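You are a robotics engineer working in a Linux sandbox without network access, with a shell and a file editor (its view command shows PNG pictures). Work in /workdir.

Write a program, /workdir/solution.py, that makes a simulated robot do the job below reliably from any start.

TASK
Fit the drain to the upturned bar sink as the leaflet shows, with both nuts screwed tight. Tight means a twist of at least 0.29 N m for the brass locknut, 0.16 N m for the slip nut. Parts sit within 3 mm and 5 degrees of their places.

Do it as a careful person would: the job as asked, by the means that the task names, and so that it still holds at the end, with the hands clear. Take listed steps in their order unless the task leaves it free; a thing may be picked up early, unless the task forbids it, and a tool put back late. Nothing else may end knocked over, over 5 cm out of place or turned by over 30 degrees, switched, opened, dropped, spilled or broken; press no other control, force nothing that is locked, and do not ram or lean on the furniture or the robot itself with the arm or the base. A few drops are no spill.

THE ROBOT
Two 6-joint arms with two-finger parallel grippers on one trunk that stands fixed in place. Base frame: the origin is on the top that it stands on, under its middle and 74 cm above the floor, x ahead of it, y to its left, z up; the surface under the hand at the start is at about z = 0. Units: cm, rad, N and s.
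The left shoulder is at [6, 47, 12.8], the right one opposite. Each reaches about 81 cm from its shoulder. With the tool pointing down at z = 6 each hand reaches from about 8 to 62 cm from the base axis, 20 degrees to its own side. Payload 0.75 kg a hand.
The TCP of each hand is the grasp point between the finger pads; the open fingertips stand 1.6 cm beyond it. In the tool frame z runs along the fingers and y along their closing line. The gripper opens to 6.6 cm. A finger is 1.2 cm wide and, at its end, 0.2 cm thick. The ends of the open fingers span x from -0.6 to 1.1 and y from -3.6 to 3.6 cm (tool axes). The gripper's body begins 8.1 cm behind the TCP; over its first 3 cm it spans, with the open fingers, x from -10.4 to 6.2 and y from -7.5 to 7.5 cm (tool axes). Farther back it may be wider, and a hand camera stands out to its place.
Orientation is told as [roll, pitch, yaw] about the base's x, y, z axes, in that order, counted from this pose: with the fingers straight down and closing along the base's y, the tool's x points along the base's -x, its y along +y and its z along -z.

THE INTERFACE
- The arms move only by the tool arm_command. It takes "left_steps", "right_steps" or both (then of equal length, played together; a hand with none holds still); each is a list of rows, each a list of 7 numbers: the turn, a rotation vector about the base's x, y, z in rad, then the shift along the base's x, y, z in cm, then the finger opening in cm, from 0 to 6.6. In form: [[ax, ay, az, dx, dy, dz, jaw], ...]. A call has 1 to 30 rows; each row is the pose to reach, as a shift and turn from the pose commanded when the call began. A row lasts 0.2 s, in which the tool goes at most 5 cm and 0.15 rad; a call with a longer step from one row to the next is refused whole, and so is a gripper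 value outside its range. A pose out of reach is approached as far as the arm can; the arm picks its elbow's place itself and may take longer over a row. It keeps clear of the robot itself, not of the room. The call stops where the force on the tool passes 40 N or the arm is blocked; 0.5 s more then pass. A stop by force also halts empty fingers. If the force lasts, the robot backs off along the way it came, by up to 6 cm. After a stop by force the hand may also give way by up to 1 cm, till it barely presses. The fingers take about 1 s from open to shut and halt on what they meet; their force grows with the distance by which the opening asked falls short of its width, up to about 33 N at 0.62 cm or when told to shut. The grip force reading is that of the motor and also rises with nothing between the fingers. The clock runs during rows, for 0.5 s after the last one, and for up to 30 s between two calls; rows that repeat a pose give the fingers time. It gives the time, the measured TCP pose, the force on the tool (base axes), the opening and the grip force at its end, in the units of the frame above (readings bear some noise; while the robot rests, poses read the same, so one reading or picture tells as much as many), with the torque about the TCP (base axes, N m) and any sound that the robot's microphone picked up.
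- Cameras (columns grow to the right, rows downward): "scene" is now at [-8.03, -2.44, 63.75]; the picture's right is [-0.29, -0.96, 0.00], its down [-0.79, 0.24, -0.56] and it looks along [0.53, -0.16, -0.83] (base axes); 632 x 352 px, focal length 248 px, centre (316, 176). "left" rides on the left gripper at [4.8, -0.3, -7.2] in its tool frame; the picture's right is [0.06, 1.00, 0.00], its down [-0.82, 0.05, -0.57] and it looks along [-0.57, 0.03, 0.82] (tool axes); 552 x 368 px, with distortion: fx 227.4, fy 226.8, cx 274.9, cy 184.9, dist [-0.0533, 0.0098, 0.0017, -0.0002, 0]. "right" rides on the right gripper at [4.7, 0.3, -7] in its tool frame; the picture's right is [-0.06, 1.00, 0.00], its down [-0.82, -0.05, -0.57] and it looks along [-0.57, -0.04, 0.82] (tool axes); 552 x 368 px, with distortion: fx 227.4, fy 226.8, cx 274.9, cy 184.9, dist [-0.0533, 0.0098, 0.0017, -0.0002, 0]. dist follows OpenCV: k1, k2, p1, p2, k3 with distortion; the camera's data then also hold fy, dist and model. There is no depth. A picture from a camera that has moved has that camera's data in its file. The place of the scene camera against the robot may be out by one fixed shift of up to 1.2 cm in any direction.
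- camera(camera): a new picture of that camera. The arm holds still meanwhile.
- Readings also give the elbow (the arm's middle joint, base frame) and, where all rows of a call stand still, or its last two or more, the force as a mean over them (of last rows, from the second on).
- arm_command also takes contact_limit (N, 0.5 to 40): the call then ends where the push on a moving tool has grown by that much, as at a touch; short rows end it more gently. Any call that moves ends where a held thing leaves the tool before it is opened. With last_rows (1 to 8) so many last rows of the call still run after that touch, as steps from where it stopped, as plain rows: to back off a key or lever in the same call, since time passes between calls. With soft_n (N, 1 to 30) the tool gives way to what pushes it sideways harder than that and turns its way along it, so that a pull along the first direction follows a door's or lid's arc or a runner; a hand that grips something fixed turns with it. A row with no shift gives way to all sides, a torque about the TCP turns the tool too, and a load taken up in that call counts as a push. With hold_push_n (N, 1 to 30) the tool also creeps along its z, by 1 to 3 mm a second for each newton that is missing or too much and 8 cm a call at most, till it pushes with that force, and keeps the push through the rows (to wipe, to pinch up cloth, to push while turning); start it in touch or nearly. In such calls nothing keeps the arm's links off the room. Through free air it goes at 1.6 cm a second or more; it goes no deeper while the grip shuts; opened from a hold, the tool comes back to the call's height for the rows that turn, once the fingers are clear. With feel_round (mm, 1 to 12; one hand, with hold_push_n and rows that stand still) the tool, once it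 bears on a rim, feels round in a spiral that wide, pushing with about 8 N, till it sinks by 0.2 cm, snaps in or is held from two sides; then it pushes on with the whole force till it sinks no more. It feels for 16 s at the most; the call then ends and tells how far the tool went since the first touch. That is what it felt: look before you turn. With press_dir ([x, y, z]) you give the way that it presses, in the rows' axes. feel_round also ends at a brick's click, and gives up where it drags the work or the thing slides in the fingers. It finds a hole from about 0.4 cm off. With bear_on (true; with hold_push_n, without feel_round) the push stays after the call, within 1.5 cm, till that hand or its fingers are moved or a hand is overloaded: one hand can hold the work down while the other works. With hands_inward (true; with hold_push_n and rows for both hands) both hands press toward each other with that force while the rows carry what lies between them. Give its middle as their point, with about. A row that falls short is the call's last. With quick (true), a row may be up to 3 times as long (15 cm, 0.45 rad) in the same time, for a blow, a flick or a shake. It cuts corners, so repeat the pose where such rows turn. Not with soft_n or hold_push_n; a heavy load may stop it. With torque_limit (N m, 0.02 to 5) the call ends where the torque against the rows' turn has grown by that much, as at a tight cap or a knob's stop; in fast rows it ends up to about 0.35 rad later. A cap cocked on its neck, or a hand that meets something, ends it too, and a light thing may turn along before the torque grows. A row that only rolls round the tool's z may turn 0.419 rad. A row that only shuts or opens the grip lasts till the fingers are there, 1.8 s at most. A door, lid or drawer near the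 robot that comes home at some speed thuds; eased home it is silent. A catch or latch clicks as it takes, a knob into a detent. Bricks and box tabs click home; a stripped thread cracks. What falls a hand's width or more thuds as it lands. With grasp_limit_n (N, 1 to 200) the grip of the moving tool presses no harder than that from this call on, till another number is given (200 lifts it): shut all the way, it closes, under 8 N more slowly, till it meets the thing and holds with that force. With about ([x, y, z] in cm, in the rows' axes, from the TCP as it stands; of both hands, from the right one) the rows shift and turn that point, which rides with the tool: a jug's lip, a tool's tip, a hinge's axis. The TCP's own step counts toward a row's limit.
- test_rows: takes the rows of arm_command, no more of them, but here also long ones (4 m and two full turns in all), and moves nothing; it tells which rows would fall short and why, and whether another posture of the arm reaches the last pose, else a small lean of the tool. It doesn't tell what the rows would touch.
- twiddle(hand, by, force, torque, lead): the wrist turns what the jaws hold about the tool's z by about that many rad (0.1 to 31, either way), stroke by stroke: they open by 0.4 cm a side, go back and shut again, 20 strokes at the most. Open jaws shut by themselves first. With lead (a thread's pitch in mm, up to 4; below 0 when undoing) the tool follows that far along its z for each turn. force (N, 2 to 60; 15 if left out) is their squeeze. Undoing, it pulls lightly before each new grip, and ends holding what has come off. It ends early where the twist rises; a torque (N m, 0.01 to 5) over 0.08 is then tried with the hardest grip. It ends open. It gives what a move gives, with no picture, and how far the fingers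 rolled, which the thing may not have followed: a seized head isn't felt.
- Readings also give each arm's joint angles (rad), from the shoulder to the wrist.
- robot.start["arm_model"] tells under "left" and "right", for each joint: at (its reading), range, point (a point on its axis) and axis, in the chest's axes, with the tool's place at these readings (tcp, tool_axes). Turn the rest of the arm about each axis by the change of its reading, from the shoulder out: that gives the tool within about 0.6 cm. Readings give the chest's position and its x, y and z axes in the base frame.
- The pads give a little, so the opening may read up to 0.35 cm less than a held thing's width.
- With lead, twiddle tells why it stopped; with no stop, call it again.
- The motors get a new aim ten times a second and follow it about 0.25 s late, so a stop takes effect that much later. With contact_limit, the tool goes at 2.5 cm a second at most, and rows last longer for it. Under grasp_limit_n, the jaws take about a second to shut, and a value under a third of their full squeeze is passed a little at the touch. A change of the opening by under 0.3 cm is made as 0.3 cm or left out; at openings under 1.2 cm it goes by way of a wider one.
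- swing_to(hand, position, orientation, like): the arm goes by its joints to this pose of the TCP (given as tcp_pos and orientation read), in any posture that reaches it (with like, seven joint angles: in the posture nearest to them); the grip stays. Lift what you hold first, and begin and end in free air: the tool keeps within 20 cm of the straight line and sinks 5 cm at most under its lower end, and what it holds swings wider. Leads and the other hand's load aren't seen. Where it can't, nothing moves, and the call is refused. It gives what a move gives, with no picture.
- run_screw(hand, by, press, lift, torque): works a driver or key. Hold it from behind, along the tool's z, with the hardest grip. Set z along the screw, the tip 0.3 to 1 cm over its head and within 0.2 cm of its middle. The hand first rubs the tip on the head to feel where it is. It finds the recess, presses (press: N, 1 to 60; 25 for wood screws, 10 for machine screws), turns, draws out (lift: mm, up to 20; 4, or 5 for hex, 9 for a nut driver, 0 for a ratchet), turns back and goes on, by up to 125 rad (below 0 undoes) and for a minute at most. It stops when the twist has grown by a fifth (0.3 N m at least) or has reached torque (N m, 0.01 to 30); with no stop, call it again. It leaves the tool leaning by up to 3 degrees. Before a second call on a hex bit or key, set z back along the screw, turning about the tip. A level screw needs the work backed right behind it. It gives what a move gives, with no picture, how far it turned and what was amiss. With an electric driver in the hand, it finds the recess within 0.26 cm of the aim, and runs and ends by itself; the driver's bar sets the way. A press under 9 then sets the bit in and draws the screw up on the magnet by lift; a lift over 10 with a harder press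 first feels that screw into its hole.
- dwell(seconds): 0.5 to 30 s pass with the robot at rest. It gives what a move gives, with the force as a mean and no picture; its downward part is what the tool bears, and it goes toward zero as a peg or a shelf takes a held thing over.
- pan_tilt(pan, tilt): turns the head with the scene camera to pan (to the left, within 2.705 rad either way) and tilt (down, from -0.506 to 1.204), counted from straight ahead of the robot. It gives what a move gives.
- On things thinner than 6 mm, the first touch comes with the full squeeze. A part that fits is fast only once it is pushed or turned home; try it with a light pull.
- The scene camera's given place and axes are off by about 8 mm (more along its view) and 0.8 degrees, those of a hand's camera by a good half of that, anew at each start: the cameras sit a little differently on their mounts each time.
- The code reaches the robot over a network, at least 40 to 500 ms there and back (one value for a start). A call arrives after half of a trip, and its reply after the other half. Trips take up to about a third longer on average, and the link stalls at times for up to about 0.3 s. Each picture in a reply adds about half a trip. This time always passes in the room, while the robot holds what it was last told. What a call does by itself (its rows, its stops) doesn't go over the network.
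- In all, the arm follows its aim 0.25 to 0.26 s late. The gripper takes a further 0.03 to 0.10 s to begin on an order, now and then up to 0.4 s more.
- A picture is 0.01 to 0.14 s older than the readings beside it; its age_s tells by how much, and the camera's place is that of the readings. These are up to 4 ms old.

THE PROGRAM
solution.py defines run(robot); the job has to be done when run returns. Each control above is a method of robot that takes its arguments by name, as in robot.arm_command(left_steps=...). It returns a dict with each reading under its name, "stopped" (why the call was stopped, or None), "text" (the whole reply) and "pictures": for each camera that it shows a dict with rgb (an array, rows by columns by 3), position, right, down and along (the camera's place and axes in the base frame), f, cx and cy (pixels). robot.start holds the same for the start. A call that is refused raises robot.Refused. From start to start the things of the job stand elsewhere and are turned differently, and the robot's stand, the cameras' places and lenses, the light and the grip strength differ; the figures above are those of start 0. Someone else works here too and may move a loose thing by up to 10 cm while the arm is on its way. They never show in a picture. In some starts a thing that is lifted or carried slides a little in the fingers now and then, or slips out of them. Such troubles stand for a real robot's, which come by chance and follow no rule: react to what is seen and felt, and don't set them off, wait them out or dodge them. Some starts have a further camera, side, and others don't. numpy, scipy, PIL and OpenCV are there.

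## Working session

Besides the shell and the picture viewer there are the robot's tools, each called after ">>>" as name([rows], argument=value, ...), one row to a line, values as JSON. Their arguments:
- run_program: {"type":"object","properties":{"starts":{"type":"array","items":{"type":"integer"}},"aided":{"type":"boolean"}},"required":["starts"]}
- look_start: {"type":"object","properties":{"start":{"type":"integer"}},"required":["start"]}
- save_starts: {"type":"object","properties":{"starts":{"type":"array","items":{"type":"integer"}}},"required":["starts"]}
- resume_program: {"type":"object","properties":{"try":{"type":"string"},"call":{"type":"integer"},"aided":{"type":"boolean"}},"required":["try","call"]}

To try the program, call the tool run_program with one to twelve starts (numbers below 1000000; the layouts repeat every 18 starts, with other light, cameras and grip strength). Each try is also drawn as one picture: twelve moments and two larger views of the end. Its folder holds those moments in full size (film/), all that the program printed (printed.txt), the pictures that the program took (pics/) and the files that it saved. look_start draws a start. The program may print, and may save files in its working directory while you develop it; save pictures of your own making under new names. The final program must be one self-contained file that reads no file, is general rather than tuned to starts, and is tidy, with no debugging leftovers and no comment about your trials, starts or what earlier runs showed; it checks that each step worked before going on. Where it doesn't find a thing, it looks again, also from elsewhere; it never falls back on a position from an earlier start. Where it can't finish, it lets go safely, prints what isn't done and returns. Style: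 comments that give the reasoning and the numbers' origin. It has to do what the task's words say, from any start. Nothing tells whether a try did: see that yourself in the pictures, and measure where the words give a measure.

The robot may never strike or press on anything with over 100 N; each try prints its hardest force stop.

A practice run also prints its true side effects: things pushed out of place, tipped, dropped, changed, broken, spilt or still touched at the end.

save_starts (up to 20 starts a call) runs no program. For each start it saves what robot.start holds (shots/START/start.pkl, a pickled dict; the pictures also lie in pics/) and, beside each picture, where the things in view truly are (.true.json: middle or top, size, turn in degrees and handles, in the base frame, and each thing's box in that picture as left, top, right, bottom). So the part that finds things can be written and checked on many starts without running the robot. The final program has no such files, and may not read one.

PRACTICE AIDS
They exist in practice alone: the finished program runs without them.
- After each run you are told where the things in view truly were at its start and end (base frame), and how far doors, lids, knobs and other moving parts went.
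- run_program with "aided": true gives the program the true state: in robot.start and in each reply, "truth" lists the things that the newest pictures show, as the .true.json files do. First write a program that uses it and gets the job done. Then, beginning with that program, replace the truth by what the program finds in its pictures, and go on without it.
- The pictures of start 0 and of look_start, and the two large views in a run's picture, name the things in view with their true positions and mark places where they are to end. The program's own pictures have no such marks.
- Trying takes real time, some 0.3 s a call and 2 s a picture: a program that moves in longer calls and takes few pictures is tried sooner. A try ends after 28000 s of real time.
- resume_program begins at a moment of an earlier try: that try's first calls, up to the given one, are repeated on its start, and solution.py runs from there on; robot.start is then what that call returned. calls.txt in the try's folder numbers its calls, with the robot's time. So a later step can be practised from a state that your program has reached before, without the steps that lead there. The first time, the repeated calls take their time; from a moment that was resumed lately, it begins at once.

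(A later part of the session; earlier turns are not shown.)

```bash
cd /workdir; wc -l src/*.py dev/*.py; cat src/a_arm.py
```

```text
   317 src/a_arm.py
   482 src/b_see.py
   156 src/c_world.py
   191 src/d_room.py
   241 src/e_cell.py
   359 src/f_job.py
    19 src/g_run.py
    40 dev/ba.py
    86 dev/ba2.py
    31 dev/base0.py
     9 dev/e1.py
    46 dev/e2.py
    51 dev/e3.py
    31 dev/e4.py
    38 dev/e5.py
    33 dev/e6.py
    29 dev/e7.py
     8 dev/ed.py
    20 dev/geo.py
    67 dev/hooks.py
   122 dev/lathe.py
    13 dev/ld.py
    14 dev/mont.py
    45 dev/off.py
     4 dev/r1.py
     6 dev/r2.py
    23 dev/r3.py
    19 dev/r4.py
    47 dev/r5.py
    43 dev/sfm.py
    30 dev/t1.py
    11 dev/t10.py
    13 dev/t11.py
    23 dev/t12.py
    15 dev/t13.py
    16 dev/t14.py
    13 dev/t15.py
    34 dev/t16.py
    22 dev/t17.py
    43 dev/t18.py
    11 dev/t19.py
    26 dev/t2.py
    19 dev/t20.py
     7 dev/t21.py
    11 dev/t22.py
    28 dev/t23.py
    12 dev/t24.py
    24 dev/t25.py
    13 dev/t26.py
    33 dev/t27.py
    24 dev/t28.py
    10 dev/t29.py
    70 dev/t3.py
    21 dev/t30.py
    15 dev/t31.py
    17 dev/t32.py
    24 dev/t33.py
     6 dev/t34.py
    33 dev/t35.py
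    43 dev/t4.py
    17 dev/t5.py
    11 dev/t6.py
    37 dev/t7.py
    38 dev/t8.py
    48 dev/t9.py
  3408 total
"""Fit the drain to the upturned bar sink, in the order that the leaflet shows.

The arms' readings are degrees and centimetres off, and the fits leave about a
millimetre.  So every picture of the hand cameras serves two ends: it finds the
parts, which are all bodies of revolution of known outline, and it calibrates
the arm that took it.  Units: cm, rad, N.  Poses are 4 x 4 matrices.
"""
from collections import Counter
from functools import partial

import cv2
import numpy as np
from scipy.linalg import block_diag
from scipy.spatial.transform import Rotation

X, Y, Z = np.eye(3)


class Trouble(Exception):
    """A step that cannot be finished; the text says why."""


class Mishap(Trouble):
    """A step that went wrong in a way that another go may put right."""


# --------------------------------------------------------------------- poses

def spin(vector):
    return cv2.Rodrigues(np.asarray(vector, float))[0]


def spin_of(matrix):
    return Rotation.from_matrix(matrix).as_rotvec()


def pose(turn=np.eye(3), place=(0, 0, 0)):
    result = np.eye(4)
    result[:3, :3], result[:3, 3] = turn, place
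    return result


def moved(start, shift):
    return pose(start[:3, :3], start[:3, 3] + shift)


def inverse(frame):
    return pose(frame[:3, :3].T, -frame[:3, :3].T @ frame[:3, 3])


def carry(frame, points):
    return np.asarray(points) @ frame[:3, :3].T + frame[:3, 3]


def between(first, last, share):
    turn = spin(share * spin_of(last[:3, :3] @ first[:3, :3].T))
    return pose(turn @ first[:3, :3], first[:3, 3] + share * (last[:3, 3] - first[:3, 3]))


def length(vector):
    return np.linalg.norm(vector, axis=-1)


def tilt(frame):
    return np.arccos(np.clip(frame[2, 2], -1, 1))


def heading(azimuth, lean=0.0):
    """Tool axes with the fingers down, leaning towards the azimuth about their closing line."""
    return spin(Z * azimuth) @ spin(Y * (np.pi - lean))


# ----------------------------------------------------------------------- arm

OPEN = 6.6
# Links and joint ranges as robot.start["arm_model"] has them, with the arm straight up.
LINKS = np.array([[0, 0, 0], [5.95, 0, 30], [0, 0, 30], [0, 0, 0], [0, 0, 0], [0, 0, 19.98]])
JOINT_AXES = np.array([Z, Y, Y, Z, Y, Z])
LOWEST = np.array([-3.05, -1.81, 0.22, -3.05, -1.83, -3.05])
HIGHEST = np.array([3.05, 1.22, 3.10, 3.05, 2.19, 3.05])
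# A joint comes to rest anywhere within this band of its aim (dry friction, rad) ...
FRICTION = np.array([7, 14, 13, 3, 6, 7]) * 1e-3
# ... and the band's middle hangs below the aim by this much per cm of the weight's lever.
SAG = np.array([0, 0.33, 0.33, 0.5, 0.5, 0]) * 1e-3
# A joint's miss below this shifts the tool by about half a millimetre, and is let be.
NEAR_ENOUGH = np.array([1, 1.5, 2, 3, 3, 3]) * 1e-3
# What is unknown about an arm, with its likely size.
OFFSET, FLEX, STAND, TIP, CAM_TURN, CAM_SHIFT = (
    slice(0, 6), slice(6, 12), slice(12, 15), slice(15, 18), slice(18, 21), slice(21, 24))
DOUBT = np.r_[0.02, 0.03, 0.03, 0.05, 0.05, 0.05,  1e-7, 1e-4, 1e-4, 3e-4, 3e-4, 1e-7,
              [0.7] * 3, 0.005, 0.005, 1e-6, [0.007] * 3, [0.45] * 3]


class Arm:
    """One arm: its calibration, and moves that are given as true poses of the TCP."""

    def __init__(self, robot, side):
        self.robot, self.side = robot, side
        self.shoulder = np.array([6, 47 if side == "left" else -47, 12.8])
        self.error = np.zeros(len(DOUBT))
        self.jaw = OPEN
        self.drag = np.array([-FRICTION, FRICTION])
        self.table_tone = (0.25, 0.25, 4.6)
        self.reply = robot.start
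        self.told_mounts = [inverse(self.read_pose()) @ told_pose(robot.start["pictures"][side])]
        self.aim, self.sure = self.aim_for(self.angles), False

    def chain(self, angles):
        """The tool's pose at these angles, and each joint's place and axis."""
        turn, place, places, axes = np.eye(3), self.shoulder, [], []
        for angle, axis, link in zip(angles, JOINT_AXES, LINKS):
            places.append(place)
            axes.append(turn @ axis)
            turn = turn @ spin(axis * angle)
            place = place + turn @ link
        return pose(turn, place), np.array(places), np.array(axes)

    def unchain(self, tool):
        """The angles for a pose, elbow up; beyond reach the arm comes out straight."""
        wrist = carry(tool, -LINKS[5]) - self.shoulder
        upper, fore = length(LINKS[1]), length(LINKS[2])
        crank = np.arctan2(LINKS[1, 0], LINKS[1, 2])
        bend = np.arccos(np.clip((wrist @ wrist - upper**2 - fore**2) / (2 * upper * fore), -1, 1))
        swing = np.arctan2(wrist[1], wrist[0])
        lift = np.arctan2(length(wrist[:2]), wrist[2]) - crank - np.arctan2(
            fore * np.sin(bend), upper + fore * np.cos(bend))
        rest = (spin(Z * swing) @ spin(Y * (lift + bend + crank))).T @ tool[:3, :3]
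        return np.array([swing, lift, bend + crank, np.arctan2(rest[1, 2], rest[0, 2]),
                         np.arccos(np.clip(rest[2, 2], -1, 1)), np.arctan2(rest[2, 1], -rest[2, 0])])

    def levers(self, angles):
        """The weight's lever about each joint: the hand, and half as much at the elbow."""
        tool, places, axes = self.chain(angles)
        result = (np.cross(Z, carry(tool, -14 * Z) - places) * axes).sum(1)
        result[1] += 0.5 * np.cross(Z, places[2] - places[1]) @ axes[1]
        return result

    def stand(self):
        return pose(spin(self.error[TIP]), self.shoulder + self.error[STAND]) @ pose(place=-self.shoulder)

    def true_angles(self, angles):
        return angles + self.error[OFFSET] + self.error[FLEX] * self.levers(angles)

    def tool_at(self, angles):
        return self.stand() @ self.chain(self.true_angles(angles))[0]

    def angles_for(self, tool):
        """What the joints read when the tool truly has this pose."""
        angles = self.unchain(inverse(self.stand()) @ tool) - self.error[OFFSET]
        return angles - self.error[FLEX] * self.levers(angles)

    def ease(self, tool):
        """How freely the arm moves at a pose: the elbow's bend (rad), or less near a joint's end.

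        A straight wrist, or one over the shoulder, counts as an end too: joints whirl there.
        So does an upper arm that leans out sideways past the arm's own foot: a wall may be there.
        """
        true = self.unchain(inverse(self.stand()) @ tool)
        angles = true - self.error[OFFSET]
        wrist = length((carry(tool, -LINKS[5]) - self.shoulder)[:2])
        outward = LINKS[1, 2] * np.sin(true[1]) * np.sin(true[0]) * np.sign(self.shoulder[1])
        return min(min(true[2], angles[2]) - LOWEST[2], 2.5 * (HIGHEST - angles).min(), 1.5 * (angles[4] - 0.1),
                   2.5 * np.delete(angles - LOWEST, 2).min(), wrist / 10 - 0.7, 1 - outward / 10)

    @property
    def mount(self):
        return remount(self.told_mounts[0], np.r_[self.error[CAM_TURN], self.error[CAM_SHIFT]])

    def reading(self, name):
        return np.array(self.reply[f"{self.side}_{name}"], float)

    def read_pose(self):
        turn = Rotation.from_euler("xyz", self.reading("orientation")).as_matrix()
        return pose(turn @ heading(0), self.reading("tcp_pos"))

    @property
    def angles(self):
        return self.unchain(self.read_pose())

    @property
    def tool(self):
        return self.tool_at(self.angles)

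    def aim_for(self, angles):
        return self.chain(angles - SAG * self.levers(angles))[0]

    def find_aim(self):
        """Rows count from the commanded pose, which no reading gives, and which a stop shifts.

        In free air, come to it from both sides: friction's misses cancel in the mean.
        """
        middle, swing, rests = self.aimed, 3 * FRICTION * [1, 1, -1, 1, 1, 1], []
        for sense in (1, -1):
            if not self.play([middle + sense * share * swing for share in (0.5, 1, 1, 0.6, 0.25, 0)]):
                return
            rests.append(self.angles)
        note("aim", self.side, (np.mean(rests, 0) - middle) * 1e3, (rests[0] - rests[1]) * 500, self.drag.mean(0) * 1e3)
        self.aim, self.sure = self.aim_for(np.mean(rests, 0)), True
        self.drag -= self.drag.mean(0)

    def rows(self, path):
        return [[*map(float, spin_of(aim[:3, :3] @ self.aim[:3, :3].T)),
                 *map(float, aim[:3, 3] - self.aim[:3, 3]), float(self.jaw)]
                for aim in map(self.aim_for, path)]

    def command(self, rows, **options):
        self.reply = self.robot.arm_command(**{self.side + "_steps": rows}, **options)
        if self.reply["stopped"] or "out of reach" in self.reply["text"]:
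            # The robot then takes the pose that it has reached for its command.
            self.aim, self.sure = self.read_pose(), False
            return False
        return True

    def play(self, path, finer=True):
        """Run through joint angles, one set a row.  Tells whether the arm got through."""
        for first in range(0, len(path), 30):
            part = path[first:first + 30]
            try:
                if not self.command(self.rows(part)):
                    return False
            except self.robot.Refused:
                if not finer:
                    raise
                rest = [self.aimed, *path[first:]]
                return self.play([a + (b - a) * k / 3 for a, b in zip(rest, rest[1:]) for k in (1, 2, 3)], False)
            self.aim = self.aim_for(part[-1])
        return True

    @property
    def aimed(self):
        """The angles round which the arm rests under its present aim."""
        angles = self.unchain(self.aim)
        return angles + SAG * self.levers(angles + SAG * self.levers(angles))

    def line(self, first, last):
        """Joint angles on the way from pose to pose, finely spaced.

        Where the arm swings, the wrist goes in an arc round the shoulder, since a straight line
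        past it would throw the elbow out; it rolls the way round that its range allows.
        """
        change = self.angles_for(last) - self.angles_for(first)
        yaw, shares = change[0] - change[5], np.linspace(0, 1, 25)
        unrolled = pose(spin(-Z * yaw) @ last[:3, :3], last[:3, 3])
        tools = [between(first, unrolled, share) for share in shares]
        tools = [pose(spin(Z * yaw * share) @ tool[:3, :3], tool[:3, 3]) for tool, share in zip(tools, shares)]
        if abs(yaw) + abs(change[0]) > 0.3:
            wrists = [(carry(tool, -LINKS[5]) - self.shoulder) * [1, 1, 0] for tool in tools]
            growth = length(wrists[-1]) / length(wrists[0]) - 1
            swing = np.arctan2(*wrists[-1][1::-1]) - np.arctan2(*wrists[0][1::-1])
            tools = [moved(tool, spin(Z * swing * share) @ wrists[0] * (1 + growth * share) - wrist)
                     for tool, wrist, share in zip(tools, wrists, shares)]
        return [self.angles_for(tool) for tool in tools]

    def go(self, *stops, stride=3.5):
        """Go through poses in free air, in rows that start and end gently and keep a row's limits."""
        stops = (self.tool_at(self.aimed),) + stops
        path = []
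        for first, last in zip(stops, stops[1:]):
            fine = np.array(self.line(first, last))
            tools = [self.chain(angles)[0] for angles in fine]
            rows = np.cumsum([0] + [max(length(b[:3, 3] - a[:3, 3]) / stride, 1e-4,
                                        length(spin_of(b[:3, :3] @ a[:3, :3].T)) / 0.125) for a, b in zip(tools, tools[1:])])
            speed = np.r_[0.35, 0.7, np.ones(max(int(rows[-1]) - 1, 0)), 0.7, 0.35] if rows[-1] > 0.5 else [1]
            if rows[-1] > 0.01:
                marks = rows[-1] * np.cumsum(speed) / np.sum(speed)
                path += list(np.transpose([np.interp(marks, rows, joint) for joint in fine.T]))
        return self.play(path)

    def nudge(self, tool, stride=0.6):
        """Go straight to a pose close by, with each joint's aim ahead by what its friction swallows."""
        now, first = self.angles, self.tool
        way = self.angles_for(tool) - now
        lag, sense, forward = self.aimed - now, np.sign(way), (way > 0).astype(int)
        drag = sense * self.drag[forward, range(6)]
        # A joint that is still behind keeps its lead, so it is pushed harder with each go, within a bound.
        lead = sense * np.clip(sense * lag, drag - 0.15 * FRICTION, drag + 1.5 * FRICTION)
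        count = 1 + int(np.ceil(max(length(tool[:3, 3] - first[:3, 3]) / stride, np.abs(way).max() / 0.1)))
        moving = np.abs(way) > NEAR_ENOUGH
        through = self.play([np.where(moving, self.angles_for(between(first, tool, share)) + lead, now + lag)
                             for share in np.arange(1, count + 1) / count])
        slid = moving & (sense * (self.angles - now) > np.maximum(3e-3, 0.6 * np.abs(way)))
        if through:
            met = sense * np.clip(sense * (self.aimed - self.angles), -0.5 * FRICTION, 2.5 * FRICTION)
            self.drag[forward, range(6)] += 0.5 * slid * (met - sense * drag)
        return through

    def settle(self, tool, sideways=0.07, upward=0.15, goes=6):
        """Nudge until the TCP is at a pose within these cm.  Gives what it still misses by."""
        for _ in range(goes):
            miss = self.tool[:3, 3] - tool[:3, 3]
            turn = length(spin_of(self.tool[:3, :3] @ tool[:3, :3].T))
            if length(miss[:2]) < sideways and abs(miss[2]) < upward and turn < 0.015 or not self.nudge(tool):
                break
        return self.tool[:3, 3] - tool[:3, 3]

    def centred(self, tool):
        """The angles to aim at so that friction leaves the arm nearest to a pose, whichever way it comes."""
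        return self.angles_for(tool) + self.drag.mean(0)

    def set_jaw(self, opening, force=200):
        """Open or shut the fingers where the hand stands."""
        self.jaw = opening
        self.command([[0] * 6 + [float(opening)]] * 2, grasp_limit_n=force)


def squared_up(frame):
    left, _, right = np.linalg.svd(frame[:3, :3])
    return pose(left @ right, frame[:3, 3])


def told_pose(picture):
    """Where the robot believes the camera of a picture to be."""
    return squared_up(pose(np.c_[picture["right"], picture["down"], picture["along"]], picture["position"]))


def remount(mount, change):
    return pose(spin(change[:3]) @ mount[:3, :3], mount[:3, 3] + change[3:])
```

```bash
cd /workdir; cat src/b_see.py
```

```text
# -------------------------------------------------------------------- shapes

class Shape:
    """A body of revolution: its outline as (radius, height), counter-clockwise.

    rims and walls name the corners and the sides (by their first corner) that
    show as edges; rest is the height of what it lies on when laid out; topple is
    the tilt at which it can come to lie after a fall, on its side or against something.
    """
    CELL = 0.02

    def __init__(self, name, outline, rims, walls=(), colour=None, rest=0.0, topple=0.25):
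        self.name, self.rims, self.walls, self.colour = name, rims, walls, colour
        self.rest, self.topple, self.outline = rest, topple, np.array(outline, float)
        self.hull = np.vstack([revolve(corner, np.arange(16) * np.pi / 8) for corner in self.outline])
        self.radius, self.top = self.outline.max(0)
        self.floor = self.outline[:, 1].min() - 0.1
        self.middle = Z * np.mean(self.outline[list(rims), 1])
        cells = np.round((self.outline - [0, self.floor]) / self.CELL).astype(np.int32)
        section = np.zeros(cells.max(0)[::-1] + 6, np.uint8)
        cv2.fillPoly(section, [cells], 1)
        self.section = cv2.erode(section, np.ones((3, 3), np.uint8)) > 0
        self.sides = np.roll(self.outline, -1, 0) - self.outline
        self.least_quality = 0.62 if colour else 0.45

    def stances(self):
        """The poses in which the shape may lie on the table, round the origin: upright, or toppled to any side."""
        turn = spin(Y * self.topple)
        toppled = pose(turn, -turn @ self.middle * [1, 1, 0] - Z * (self.hull @ turn[2]).min())
        sides = np.arange(0, 2 * np.pi, np.pi / (8 if self.topple > 1 else 4))
        return [pose(place=Z * height) for height in {0, self.rest}] + [pose(spin(Z * side)) @ toppled for side in sides]

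    def shows(self, points, eye):
        """Which points (in the shape's own axes) the body leaves open to the eye."""
        ways = (eye - points) / length(eye - points)[:, None]
        # Only rays through the ball round the body are followed, from where they may enter it.
        centre, ball = Z * (self.top + self.floor) / 2, np.hypot(self.radius, (self.top - self.floor) / 2)
        nearest = ((centre - points) * ways).sum(1)
        near = (length(points + nearest[:, None] * ways - centre) < ball) & (nearest > -ball)
        steps = np.r_[np.arange(0.05, 1, 0.05), np.arange(1, 2 * ball, max(0.12, ball / 50))]
        steps = np.minimum(np.maximum(nearest - ball, 0)[near, None] + steps, length(eye - points)[near, None])
        probes = points[near, None] + steps[..., None] * ways[near, None]
        rows = np.clip((probes[..., 2] - self.floor) / self.CELL + 0.5, 0, self.section.shape[0] - 1)
        columns = np.minimum(length(probes[..., :2]) / self.CELL + 0.5, self.section.shape[1] - 1)
        shown = np.ones(len(points), bool)
        shown[near] = ~self.section[rows.astype(int), columns.astype(int)].any(1)
        return shown

    def edges(self, eye, focal, spacing=3.0):
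        """Points on the edges that the eye sees, about spacing pixels apart, and their tangents."""
        pixel = length(eye - self.middle) / focal
        points, tangents = [], []
        for k in self.rims:
            count = int(np.clip(2 * np.pi * self.outline[k, 0] / (spacing * pixel), 14, 110))
            around = np.arange(count) * 2 * np.pi / count
            rim, tangent = revolve(self.outline[k], around), revolve((1, 0), around + np.pi / 2)
            across = np.cross(eye - rim, tangent)
            faces = [revolve(self.sides[j], around) for j in (k - 1, k)]
            widths = np.array([(face * across).sum(1) / length(across) for face in faces])
            # A crease next to a face under 3 pixels wide melts into the edge beyond that face.
            clear = (widths[0] * widths[1] < 0) | (np.abs(widths).min(0) > 3 * pixel)
            points.append(rim[clear])
            tangents.append(tangent[clear])
        for k in self.walls:
            corner, side = self.outline[k], self.sides[k]
            cosine = (corner[0] + side[0] * (eye[2] - corner[1]) / side[1]) / max(length(eye[:2]), 1e-6)
            if abs(cosine) < 1:
                count = int(np.clip(length(side) * length(eye[:2]) / length(eye) / (spacing * pixel), 1, 30))
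                along = corner + side * ((np.arange(count) + 0.5) / count)[:, None]
                for sign in (-1, 1):
                    around = np.full(count, np.arctan2(eye[1], eye[0]) + sign * np.arccos(cosine))
                    points.append(revolve(along.T, around))
                    tangents.append(revolve(side / length(side), around))
        points, tangents = np.vstack(points), np.vstack(tangents)
        shown = self.shows(points, eye)
        return points[shown], tangents[shown]

    def patches(self, eye):
        """Points on the faces that the eye sees, and just beside the body.  Inner walls lie in shade, and are left out."""
        around = np.arange(12) * np.pi / 6
        faces = np.vstack([revolve(corner + side * share, around) for corner, side in zip(self.outline, self.sides)
                           if length(side) > 0.3 and side[1] > -0.3
                           for share in ((0.5,) if length(side) < 3 else (0.2, 0.5, 0.8))])
        beside = [revolve((radius, 0), around) for radius in (self.radius + 0.7, self.outline[:, 0].min() - 0.7)]
        if self.top > 2 * self.radius:
            flanks = np.arctan2(eye[1], eye[0]) + np.array([-1, 1]) * np.pi / 2
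            beside += [revolve((self.radius + 0.7, height), flanks) for height in np.arange(1, self.top)]
        beside = np.vstack(beside)
        return faces[self.shows(faces, eye)], beside[self.shows(beside, eye)]


def revolve(point, around):
    radius, height = point
    return np.stack([radius * np.cos(around), radius * np.sin(around), height + 0 * around], 1)


# Outlines measured from close pictures.  The strainer's heights count from its top.
GASKET = Shape("rubber gasket", [(4.4, 0), (5.6, 0), (5.6, 0.4), (4.4, 0.4)], range(4), colour="black", rest=1.6)
RING = Shape("friction ring", [(4.4, 0), (5.6, 0), (5.6, 0.2), (4.4, 0.2)], range(4), colour="red", rest=1.6)
CUP = Shape("pressure cup", [(4.5, 0), (5.5, 0), (5.5, 0.27), (4.75, 0.27), (4.75, 2.07), (2.85, 3.9), (2.85, 5.2),
                             (2.45, 5.2), (2.45, 3.87), (4.5, 1.8)], (1, 2, 4, 5, 6, 7, 8), (3, 4, 5), "steel")
LOCKNUT = Shape("locknut", [(2.5, 0), (2.95, 0), (2.95, 1.1), (2.5, 1.1)], range(4), (1,), "brass")
WASHER = Shape("sealing washer", [(1.18, 0), (1.45, 0), (1.55, 0.7), (2.05, 0.7), (2.05, 0.95), (1.55, 0.95),
                                  (1.42, 1.65), (1.18, 1.65)], (0, 3, 4, 6, 7), colour="blue", topple=0.8)
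TAILPIECE = Shape("tailpiece", [(1.6, 0), (2.05, 0), (2.05, 0.2), (1.9, 0.2), (1.89, 7.78), (1.75, 8), (1.58, 8)],
                  (0, 1, 4, 6), (3,), "white", topple=1.59)
SLIP_NUT = Shape("slip nut", [(2.2, 0), (2.6, 0), (2.51, 1.6), (1.96, 1.6), (1.96, 1.3), (2.2, 1.3)], range(4),
                 colour="white")
STRAINER = Shape("strainer", [(0, -8.8), (4.25, -8.8), (4.23, -6.94), (4.16, -6.55), (2.32, -4.88), (2.35, -1.87),
                              (2.1, -1.57), (2.09, -0.17), (2.01, 0), (1.66, 0), (1.65, -1.77), (0, -1.77)],
                 (2, 3, 4, 8, 9), (1, 4, 6), rest=19.96)
# The bowl is square; as something that hides other things, a drum of its mean width will do.
BOWL = Shape("sink", [(0, -20), (12, -20), (11, -8.9), (0, -8.9)], (2,))
PARTS = (GASKET, RING, CUP, LOCKNUT, WASHER, TAILPIECE, SLIP_NUT)


# ------------------------------------------------------------------ pictures

# Straight edges of one finger's outline, in tool axes with y counted from the jaw's
# half opening; the side on which the finger lies; how many points to try on each.
FINGER_EDGES = (((0.872, 0.012, 1.616), (0.152, 0.004, 1.610), -1, 6),
                ((-0.048, -0.010, 1.767), (-2.230, 0.590, -4.307), -1, 30),
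                ((0.924, 0.277, 1.422), (1.738, 2.011, -2.609), 1, 20),
                ((1.765, 0.797, -5.125), (0.695, 0.762, -5.129), 1, 12),
                ((1.068, 0.585, -4.323), (1.791, 0.618, -5.086), -1, 8))
FINGER_OUTLINE = np.array([(-2.6, 0.68, -5.3), (-1.3, 0.34, -1.8), (0, 0, 1.62), (0.95, 0, 1.62), (0.95, 0.22, 1.62),
                           (1.85, 2.1, -2.8)])


def sample(image, pixels, how=cv2.INTER_LINEAR):
    flat = np.reshape(pixels, (-1, 2)).astype(np.float32)
    values = [cv2.remap(image, flat[None, k:k + 30000], None, how, borderMode=cv2.BORDER_CONSTANT)[0]
              for k in range(0, len(flat), 30000)]
    return np.concatenate(values or [[]]).reshape(pixels.shape[:-1] + image.shape[2:])


def peak(values, index):
    """How far a parabola through a sampled peak puts it beside its sample."""
    rows = np.arange(len(index))
    before, at, after = values[rows, index - 1], values[rows, index], values[rows, index + 1]
    return np.clip(0.5 * (before - after) / np.minimum(before - 2 * at + after, -1e-6), -0.5, 0.5)


def ramp(values, low, high):
    return np.clip((values - low) / (high - low), 0, 1)


class View:
    """One picture of a hand's camera."""

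    def __init__(self, arm, picture):
        self.arm, self.sightings, self.blockers = arm, {}, []
        arm.told_mounts.append(inverse(arm.read_pose()) @ told_pose(picture))
        self.angles = arm.unchain(told_pose(picture) @ inverse(squared_up(np.mean(arm.told_mounts, 0))))
        self.opening = float(arm.reading("opening"))
        self.focal = np.array([picture["f"], picture.get("fy", picture["f"])])
        self.centre = np.array([picture["cx"], picture["cy"]])
        self.dist = picture.get("dist", np.zeros(5))
        self.image = cv2.GaussianBlur(picture["rgb"].astype(np.float32), (0, 0), 0.6)

    @property
    def camera(self):
        return self.arm.tool_at(self.angles) @ self.arm.mount

    def project(self, points):
        """Pixels of points in camera axes; far beside the picture for what the lens cannot see."""
        depth = np.maximum(points[..., 2], 1e-3)
        x, y = points[..., 0] / depth, points[..., 1] / depth
        square = np.minimum(x * x + y * y, 4)
        k1, k2, p1, p2, k3 = self.dist
        bulge = 1 + square * (k1 + square * (k2 + square * k3))
        warp = np.stack([2 * p1 * x * y + p2 * (square + 2 * x * x), p1 * (square + 2 * y * y) + 2 * p2 * x * y], -1)
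        flat = np.stack([x, y], -1) * bulge[..., None] + warp * (square < 4)[..., None]
        return np.clip(flat * self.focal + self.centre, -5000, 5000)

    def normals(self, points, tangents):
        along = self.project(points + 0.02 * tangents) - self.project(points)
        return along[..., ::-1] * [1, -1] / (length(along)[..., None] + 1e-9)

    def prepare(self):
        """Blank out the fingers, and work out the edges' direction at every pixel."""
        height, width = self.image.shape[:2]
        free = np.ones((height, width), np.uint8)
        for sign in (-1, 1):
            outline = (FINGER_OUTLINE + Y * self.opening / 2) * [1, sign, 1]
            pixels = self.project(carry(inverse(self.arm.mount), outline))
            border = self.centre[0] + sign * 2 * width
            corners = [(border, pixels[-1, 1]), (border, 2 * height), (pixels[0, 0], 2 * height)]
            cv2.fillPoly(free, [np.round(np.vstack([pixels, corners])).astype(np.int32)], 0)
        self.free = cv2.erode(free, np.ones((9, 9), np.uint8), borderValue=0).astype(np.float32)
        across, down = (cv2.Sobel(self.image, cv2.CV_32F, *way) / 8 for way in ((1, 0), (0, 1)))
        xx, yy, xy = ((a * b).mean(2) for a, b in ((across, across), (down, down), (across, down)))
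        # Twice the gradient's angle, so that dark on light and light on dark count alike;
        # its length fades under some 3 grey levels a pixel, which is the grain's size.
        self.grain = np.dstack([xx - yy, 2 * xy]) / (xx + yy + 9)[..., None] * self.free[..., None]
        self.colours = self.judge_colours()

    def forget(self):
        """Keep the sightings, and free the memory of the picture."""
        self.image = self.free = self.grain = self.colours = None

    def edge_score(self, pixels, normals):
        """For each row of pixels: how well edges with these normals run there, from 0 to about 1."""
        doubled = np.stack([normals[..., 0]**2 - normals[..., 1]**2, 2 * normals[..., 0] * normals[..., 1]], -1)
        seen = sample(self.free, pixels).sum(-1)
        return (sample(self.grain, pixels) * doubled).sum((-1, -2)) / np.maximum(seen, 0.55 * pixels.shape[-2])

    def in_sight(self, points, but=None):
        """Which points (camera axes) neither the fingers nor the known things hide."""
        shown = sample(self.free, self.project(points)) > 0.99
        for shape, frame in self.blockers:
            if shape is not but:
                own = inverse(frame)
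                shown[shown] = shape.shows(carry(own, points[shown]), own[:3, 3])
        return shown

    def template(self, shape, guess, spacing=3.0):
        """The edge points and tangents of a shape that should show (camera axes), and their share of all."""
        points, tangents = shape.edges(inverse(guess)[:3, 3], self.focal[0], spacing)
        shown = self.in_sight(carry(guess, points), shape)
        return carry(guess, points[shown]), tangents[shown] @ guess[:3, :3].T, shown.mean()

    def best_shift(self, shape, guess, shifts):
        """The shift (camera axes) that lays a shape's outline best on the edges.  Gives the pose and its score."""
        points, tangents, _ = self.template(shape, guess, 4.5)
        if len(points) < 8:
            return guess, 0.0
        scores = self.edge_score(self.project(points + shifts[:, None]), self.normals(points, tangents))
        return moved(guess, shifts[scores.argmax()]), scores.max()

    def slide(self, shape, guess, sideways, deep):
        """The best place for a shape within so many cm across and along the line of sight."""
        middle = carry(guess, shape.middle)
        sight = middle / length(middle)
        right = np.cross(Y, sight) / length(np.cross(Y, sight))
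        # Steps that shift the outline by 1.5 pixels, sideways or by its change of size.
        step = 1.5 * length(middle) / self.focal[0]
        across, along = steps_within(sideways, step), steps_within(deep, step * length(middle) / shape.radius)
        return self.best_shift(shape, guess, lattice(across, across, along) @ [right, np.cross(sight, right), sight])

    def find_edges(self, pixels, normals, reach):
        """Along each normal, the nearest strong edge: its distance and strength (0: none)."""
        steps = np.arange(-reach - 1.5, reach + 1.6, 0.5)
        beside = normals[:, ::-1] * [1, -1]
        lines = pixels[:, None] + steps[:, None] * normals[:, None]
        profile = np.mean([sample(self.image, lines + side * beside[:, None], cv2.INTER_CUBIC)
                           for side in (-1.2, 0, 1.2)], 0)
        slope = length(profile[:, 2:] - profile[:, :-2]) / np.sqrt(3)
        inner = slope[:, 1:-1]
        merit = ((inner >= slope[:, :-2]) & (inner > slope[:, 2:]) & (inner > 1.8)) * np.sqrt(inner) \
            * np.exp(-(steps[2:-2] / reach)**2)
        best = merit.argmax(1) + 1
        return steps[best + 1] + 0.5 * peak(slope, best), slope[np.arange(len(best)), best] * (merit.max(1) > 0)

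    def fit(self, shape, guess, tilt_doubt=0.04, shift_doubt=2 * np.eye(3)):
        """Draw a shape's outline onto the picture's edges.  Gives a Sighting, or None.

        The doubts tell how far the guess may be off: about the shape's x and y, and along three directions.
        """
        found = guess
        prior = np.linalg.inv(block_diag(shift_doubt @ shift_doubt.T, np.eye(2) * np.square(tilt_doubt)))
        for reach in (3.5, 2.5, 2, 1.5):
            points, tangents, share = self.template(shape, found)
            if len(points) < 16 or share < 0.15:
                return None
            own, pixels, normals = carry(inverse(found), points), self.project(points), self.normals(points, tangents)
            distance, strength = self.find_edges(pixels, normals, reach)
            aims = (pixels * normals).sum(1) + distance

            def misses(frame):
                return (self.project(carry(frame, own)) * normals).sum(1) - aims
            for _ in range(3):
                miss = misses(found)
                slopes = np.stack([misses(nudged(found, shape, step)) - miss for step in 1e-4 * np.eye(5)], 1) / 1e-4
                # Neighbouring points share their errors, so each counts as if 0.8 pixels off.
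                weights = np.minimum(strength / 10, 1) / (1 + (3 * miss / reach)**2) / 0.8**2
                firmness = slopes.T @ (slopes * weights[:, None]) + prior
                pull = slopes.T @ (weights * miss) + prior @ difference(guess, found, shape)
                found = nudged(found, shape, -np.linalg.solve(firmness, pull))
        quality = np.mean((np.abs(miss) < 0.8) & (strength > 0))
        return Sighting(shape, found, np.linalg.inv(firmness), quality, share, self.focal[0])

    def find(self, shape, guess, reach, tilt_doubt=0.04):
        """A shape within so many cm of a guess, if its outline is there, and its colour too where that is faint."""
        if reach > length(carry(guess, shape.middle)) / self.focal[0]:
            guess = self.slide(shape, guess, reach, reach)[0]
        sighting = self.fit(shape, guess, tilt_doubt)
        if sighting is None or sighting.quality < shape.least_quality:
            return None
        if shape.colour and sighting.quality < 0.85:
            body = carry(sighting.frame, shape.patches(inverse(sighting.frame)[:3, 3])[0])
            body = body[self.in_sight(body, shape)]
            if len(body) and sample(self.colours[shape.colour], self.project(body)).mean() < 0.15:
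                return None
        return sighting

    def find_tipped(self, shape, guess, reach):
        """As find, for a shape that may also have tipped by up to some 25 degrees."""
        found = [self.find(shape, guess, reach, 0.12)]
        if not found[0] or found[0].quality < 0.75:
            tips = [revolve((size, 0), np.arange(count) * 2 * np.pi / count) for size, count in ((0.13, 6), (0.3, 10))]
            slid = [self.slide(shape, nudged(guess, shape, np.r_[0, 0, 0, tip[:2]]), reach, reach) for tip in np.vstack(tips)]
            found += [self.find(shape, each, 0, 0.12) for each, _ in sorted(slid, key=lambda each: -each[1])[:4]]
        return max(filter(None, found), key=lambda sighting: sighting.quality, default=None)

    def find_held(self, shape, held, gripped_turn):
        """A part between the jaws, which mostly slides along the pads, and seldom swivels about their closing line."""
        to_camera = inverse(self.arm.mount)
        # Swivels count from the tilt with which it was gripped, so that the fits' errors cannot add up.
        guess = to_camera @ pose(gripped_turn, carry(held, shape.middle) - gripped_turn @ shape.middle)
        shifts = lattice(steps_within(1.2, 0.08), 0, steps_within(1.2, 0.08)) @ to_camera[:3, :3].T

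        def fitted(start, tilt_doubt):
            return self.fit(shape, start, tilt_doubt, to_camera[:3, :3] * [0.5, 0.06, 0.5])

        def credit(sighting):
            # Of two outlines that fit about as well, the one that has moved less is the likelier.
            if sighting is None:
                return 0
            step = difference(guess, sighting.frame, shape)
            return sighting.quality - 0.07 * length(step[:3]) - min(length(step[3:]), 0.15)
        best = max(fitted(guess, 0.008), fitted(to_camera @ held, 0.015), key=credit)
        for swivel in (0, 0.12, -0.12, 0.25, -0.25):
            start = self.best_shift(shape, nudged(guess, shape, np.r_[0, 0, 0, 0, swivel]), shifts)[0]
            best = max(best, fitted(start, 0.025 if swivel else 0.008), key=credit)
            if credit(best) > 0.7:
                break
        if credit(best) < 0.45:
            best = max(best, self.find_tipped(shape, guess, 1.6), key=credit)
        return best if best and best.quality > 0.45 else None

    def judge_colours(self):
        """How much each pixel is like each part's colour, judged against the table's own."""
        logs = np.log(cv2.GaussianBlur(self.image, (0, 0), 0.5) + 8)
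        tones = np.dstack([logs[..., 0] - logs[..., 1], logs[..., 1] - logs[..., 2], logs[..., 1]])
        red, yellow, _ = tones.transpose(2, 0, 1)
        brown = (self.free > 0) & (np.abs(red - 0.3) < 0.16) & (np.abs(yellow - 0.25) < 0.2)
        if brown.mean() > 0.15:
            self.arm.table_tone = np.median(tones[brown], 0)
        red, yellow, light = (tones - self.arm.table_tone).transpose(2, 0, 1)
        plain = ramp(red, -0.1, -0.18) * ramp(red, -0.6, -0.45) * ramp(yellow, 0.15, 0.0)
        # Polished brass turns nearly white where it mirrors a lamp.
        glare = np.maximum(ramp(light, 0.3, 0.5) * ramp(yellow, -0.25, -0.15), ramp(self.image[..., 0], 200, 235))
        brass = np.maximum(ramp(yellow, 0.15, 0.4) * ramp(red, 0.35, 0.2), 0.7 * glare)
        return {"red": ramp(red, 0.12, 0.28), "blue": ramp(red + yellow, -0.75, -1.1), "brass": brass, "steel": plain,
                "white": plain * ramp(light, -0.2, 0.15), "black": ramp(light, -0.15, -0.35) * ramp(red, -0.03, -0.1),
                "table": ramp(light, 0.35, 0.15) * ramp(np.hypot(red, yellow), 0.18, 0.1)}

    def search(self, shape, places, stance):
        """Try a shape in one stance at all these places on the table.  Gives the likeliest Sightings."""
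        to_camera = inverse(self.camera)
        eye, middles = self.camera[:3, 3], places + carry(stance, shape.middle)
        places = places[(sample(self.free, self.project(carry(to_camera, middles))) > 0) & (length(middles - eye) < 70)]
        away = length((eye - places)[:, :2])
        turns = Rotation.from_rotvec(np.arctan2(*(eye - places)[:, 1::-1].T)[:, None] * Z).as_matrix()
        scores = np.zeros(len(places))
        # Should the light falsify its colour, it still stands out from the table; that counts for less.
        masks = np.dstack([self.colours[shape.colour or "steel"], 0.55 * (1 - self.colours["table"])]) * self.free[..., None]
        # Turned to face the camera, the shape looks the same from all places that are equally far from under it.
        for band in np.unique(np.round(away / 4)):
            chosen = np.flatnonzero(np.round(away / 4) == band)
            own_eye = carry(inverse(stance), [4 * band + 0.1, 0, eye[2]])
            axes = (to_camera[:3, :3] @ turns[chosen]).transpose(0, 2, 1)

            def placed(points):
                return carry(stance, points) @ axes + carry(to_camera, places[chosen])[:, None]
            if shape.colour:
                body, beside = (sample(masks, self.project(placed(points))).sum(1) / max(len(points), 1)
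                                for points in shape.patches(own_eye))
                scores[chosen] = (body - beside).max(1)
            else:
                points, tangents = shape.edges(own_eye, self.focal[0], 7)
                normals = self.normals(placed(points), tangents @ stance[:3, :3].T @ axes)
                scores[chosen] = self.edge_score(self.project(placed(points)), normals)
        results = []
        while len(places) and scores.max() > 0.25 and len(results) < 3:
            best = scores.argmax()
            guess = to_camera @ pose(turns[best], places[best]) @ stance
            guess, score = self.slide(shape, guess, 0.7, 0.06 * length(guess[:3, 3]))
            sighting = self.fit(shape, guess, 0.15 if tilt(stance) else 0.04)
            if sighting:
                sighting.merit = score * sighting.quality * scores[best] * min(1, sighting.share / 0.55)
            results.append(sighting)
            scores[length(places - places[best]) < shape.radius] = 0
        return list(filter(None, results))


def steps_within(reach, step):
    count = min(int(np.ceil(reach / step)), 14)
    return np.linspace(-reach, reach, 2 * count + 1)


def lattice(*axes):
    return np.reshape(np.meshgrid(*axes), (len(axes), -1)).T


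def nudged(frame, shape, step):
    """A shape's pose, shifted in the outer axes and tilted about its own middle."""
    turn = frame[:3, :3] @ spin([step[3], step[4], 0])
    return pose(turn, carry(frame, shape.middle) + step[:3] - turn @ shape.middle)


def difference(first, second, shape):
    """The step of nudged() that leads from one pose to another; a turn about the axis is no step."""
    axis = first[:3, :3].T @ second[:3, 2]
    return np.r_[carry(second, shape.middle) - carry(first, shape.middle), -axis[1], axis[0]]


def stray(first, second, shape):
    """How far a shape's points move from one pose to another, at the most."""
    step = difference(first, second, shape)
    return length(step[:3]) + length(step[3:]) * max(shape.radius, shape.top / 2)


class Sighting:
    """A shape's pose in a camera's axes, and the covariance of the steps of nudged()."""

    def __init__(self, shape, frame, spread, quality, share, focal):
        self.shape, self.frame, self.quality, self.share = shape, frame, quality, share
        middle = carry(frame, shape.middle)
        pixel = length(middle) / focal
        # Blur and shine shift a whole outline by some 0.2 pixels, however many points it has.
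        bias = 0.2 * pixel / shape.radius
        self.spread = spread + np.diag([(0.2 * pixel)**2] * 3 + [(2 * bias)**2] * 2)
        self.spread[:3, :3] += np.outer(middle, middle) * bias**2
        # Where glare wipes out much of an outline, the rest may have caught on the wrong edges.
        self.spread *= 1 + (max(0.85 - quality, 0) / 0.12)**2


def measure_mount(views):
    """The camera's true seat on the hand, from where the open fingers show.

    Gives the change from the told mount, and its covariance.
    """
    view = views[0]
    # The fingers are dark and stay put while all else changes, so the mean shows them alone.
    image = np.mean([each.image.max(2) for each in views], 0)
    points, tangents, signs = [], [], []
    for first, last, side, count in FINGER_EDGES:
        for sign in (-1, 1):
            points.append((np.linspace(first, last, count) + Y * OPEN / 2) * [1, sign, 1])
            tangents += [np.subtract(last, first) * [1, sign, 1] / length(np.subtract(last, first))] * count
            signs += [side * sign] * count
    points, tangents, signs = np.vstack(points), np.array(tangents), np.array(signs)
    told = view.arm.told_mounts[0]

    def pixels_at(change):
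        return view.project(carry(inverse(remount(told, change)), points))

    def normals_at(change):
        mount = remount(told, change)
        return signs[:, None] * view.normals(carry(inverse(mount), points), tangents @ mount[:3, :3])
    logs = np.log(image + 20)
    change = np.zeros(6)
    for reach, blur in ((1.4, 4.0), (0.25, 1.5)):
        soft = cv2.GaussianBlur(logs, (0, 0), blur)
        slope = np.dstack([cv2.Sobel(soft, cv2.CV_32F, 1, 0), cv2.Sobel(soft, cv2.CV_32F, 0, 1)]) * blur
        axis = np.linspace(-reach, reach, 21)
        shifts = change[3:] + lattice(axis, axis, axis)
        pixels = view.project((points - told[:3, 3] - shifts[:, None]) @ told[:3, :3])
        change[3:] = shifts[np.tanh((sample(slope, pixels) * normals_at(change)).sum(2)).sum(1).argmax()]
    prior = np.diag(np.r_[DOUBT[CAM_TURN], DOUBT[CAM_SHIFT]]**-2)
    for reach in (6, 5, 4, 3, 2, 2):
        pixels, normals = pixels_at(change), normals_at(change)
        steps = np.arange(-reach - 1.5, reach + 1.6, 0.5)
        profile = sample(image, pixels[:, None] + steps[:, None] * normals[:, None], cv2.INTER_CUBIC)
        slope = profile[:, 2:] - profile[:, :-2]
        best = slope[:, 1:-1].argmax(1) + 1
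        aims = (pixels * normals).sum(1) + steps[best + 1] + 0.5 * peak(slope, best)
        usable = (slope.max(1) > 3) & (np.abs(pixels - view.centre) < view.centre - 12).all(1)
        for _ in range(3):
            miss = (pixels_at(change) * normals).sum(1) - aims
            slopes = np.stack([(pixels_at(change + step) * normals).sum(1) - aims - miss
                               for step in 1e-5 * np.eye(6)], 1) / 1e-5
            weights = usable / (1 + (4 * miss / reach)**2)
            firmness = slopes.T @ (slopes * weights[:, None]) + prior
            change -= np.linalg.solve(firmness, slopes.T @ (weights * miss) + prior @ change)
    if np.sum(usable & (np.abs(miss) < 1)) < 50:
        raise Trouble(f"the {view.arm.side} camera does not show the fingers")
    return change, np.linalg.inv(firmness) + np.diag([0.001] * 3 + [0.04, 0.02, 0.03])**2
```

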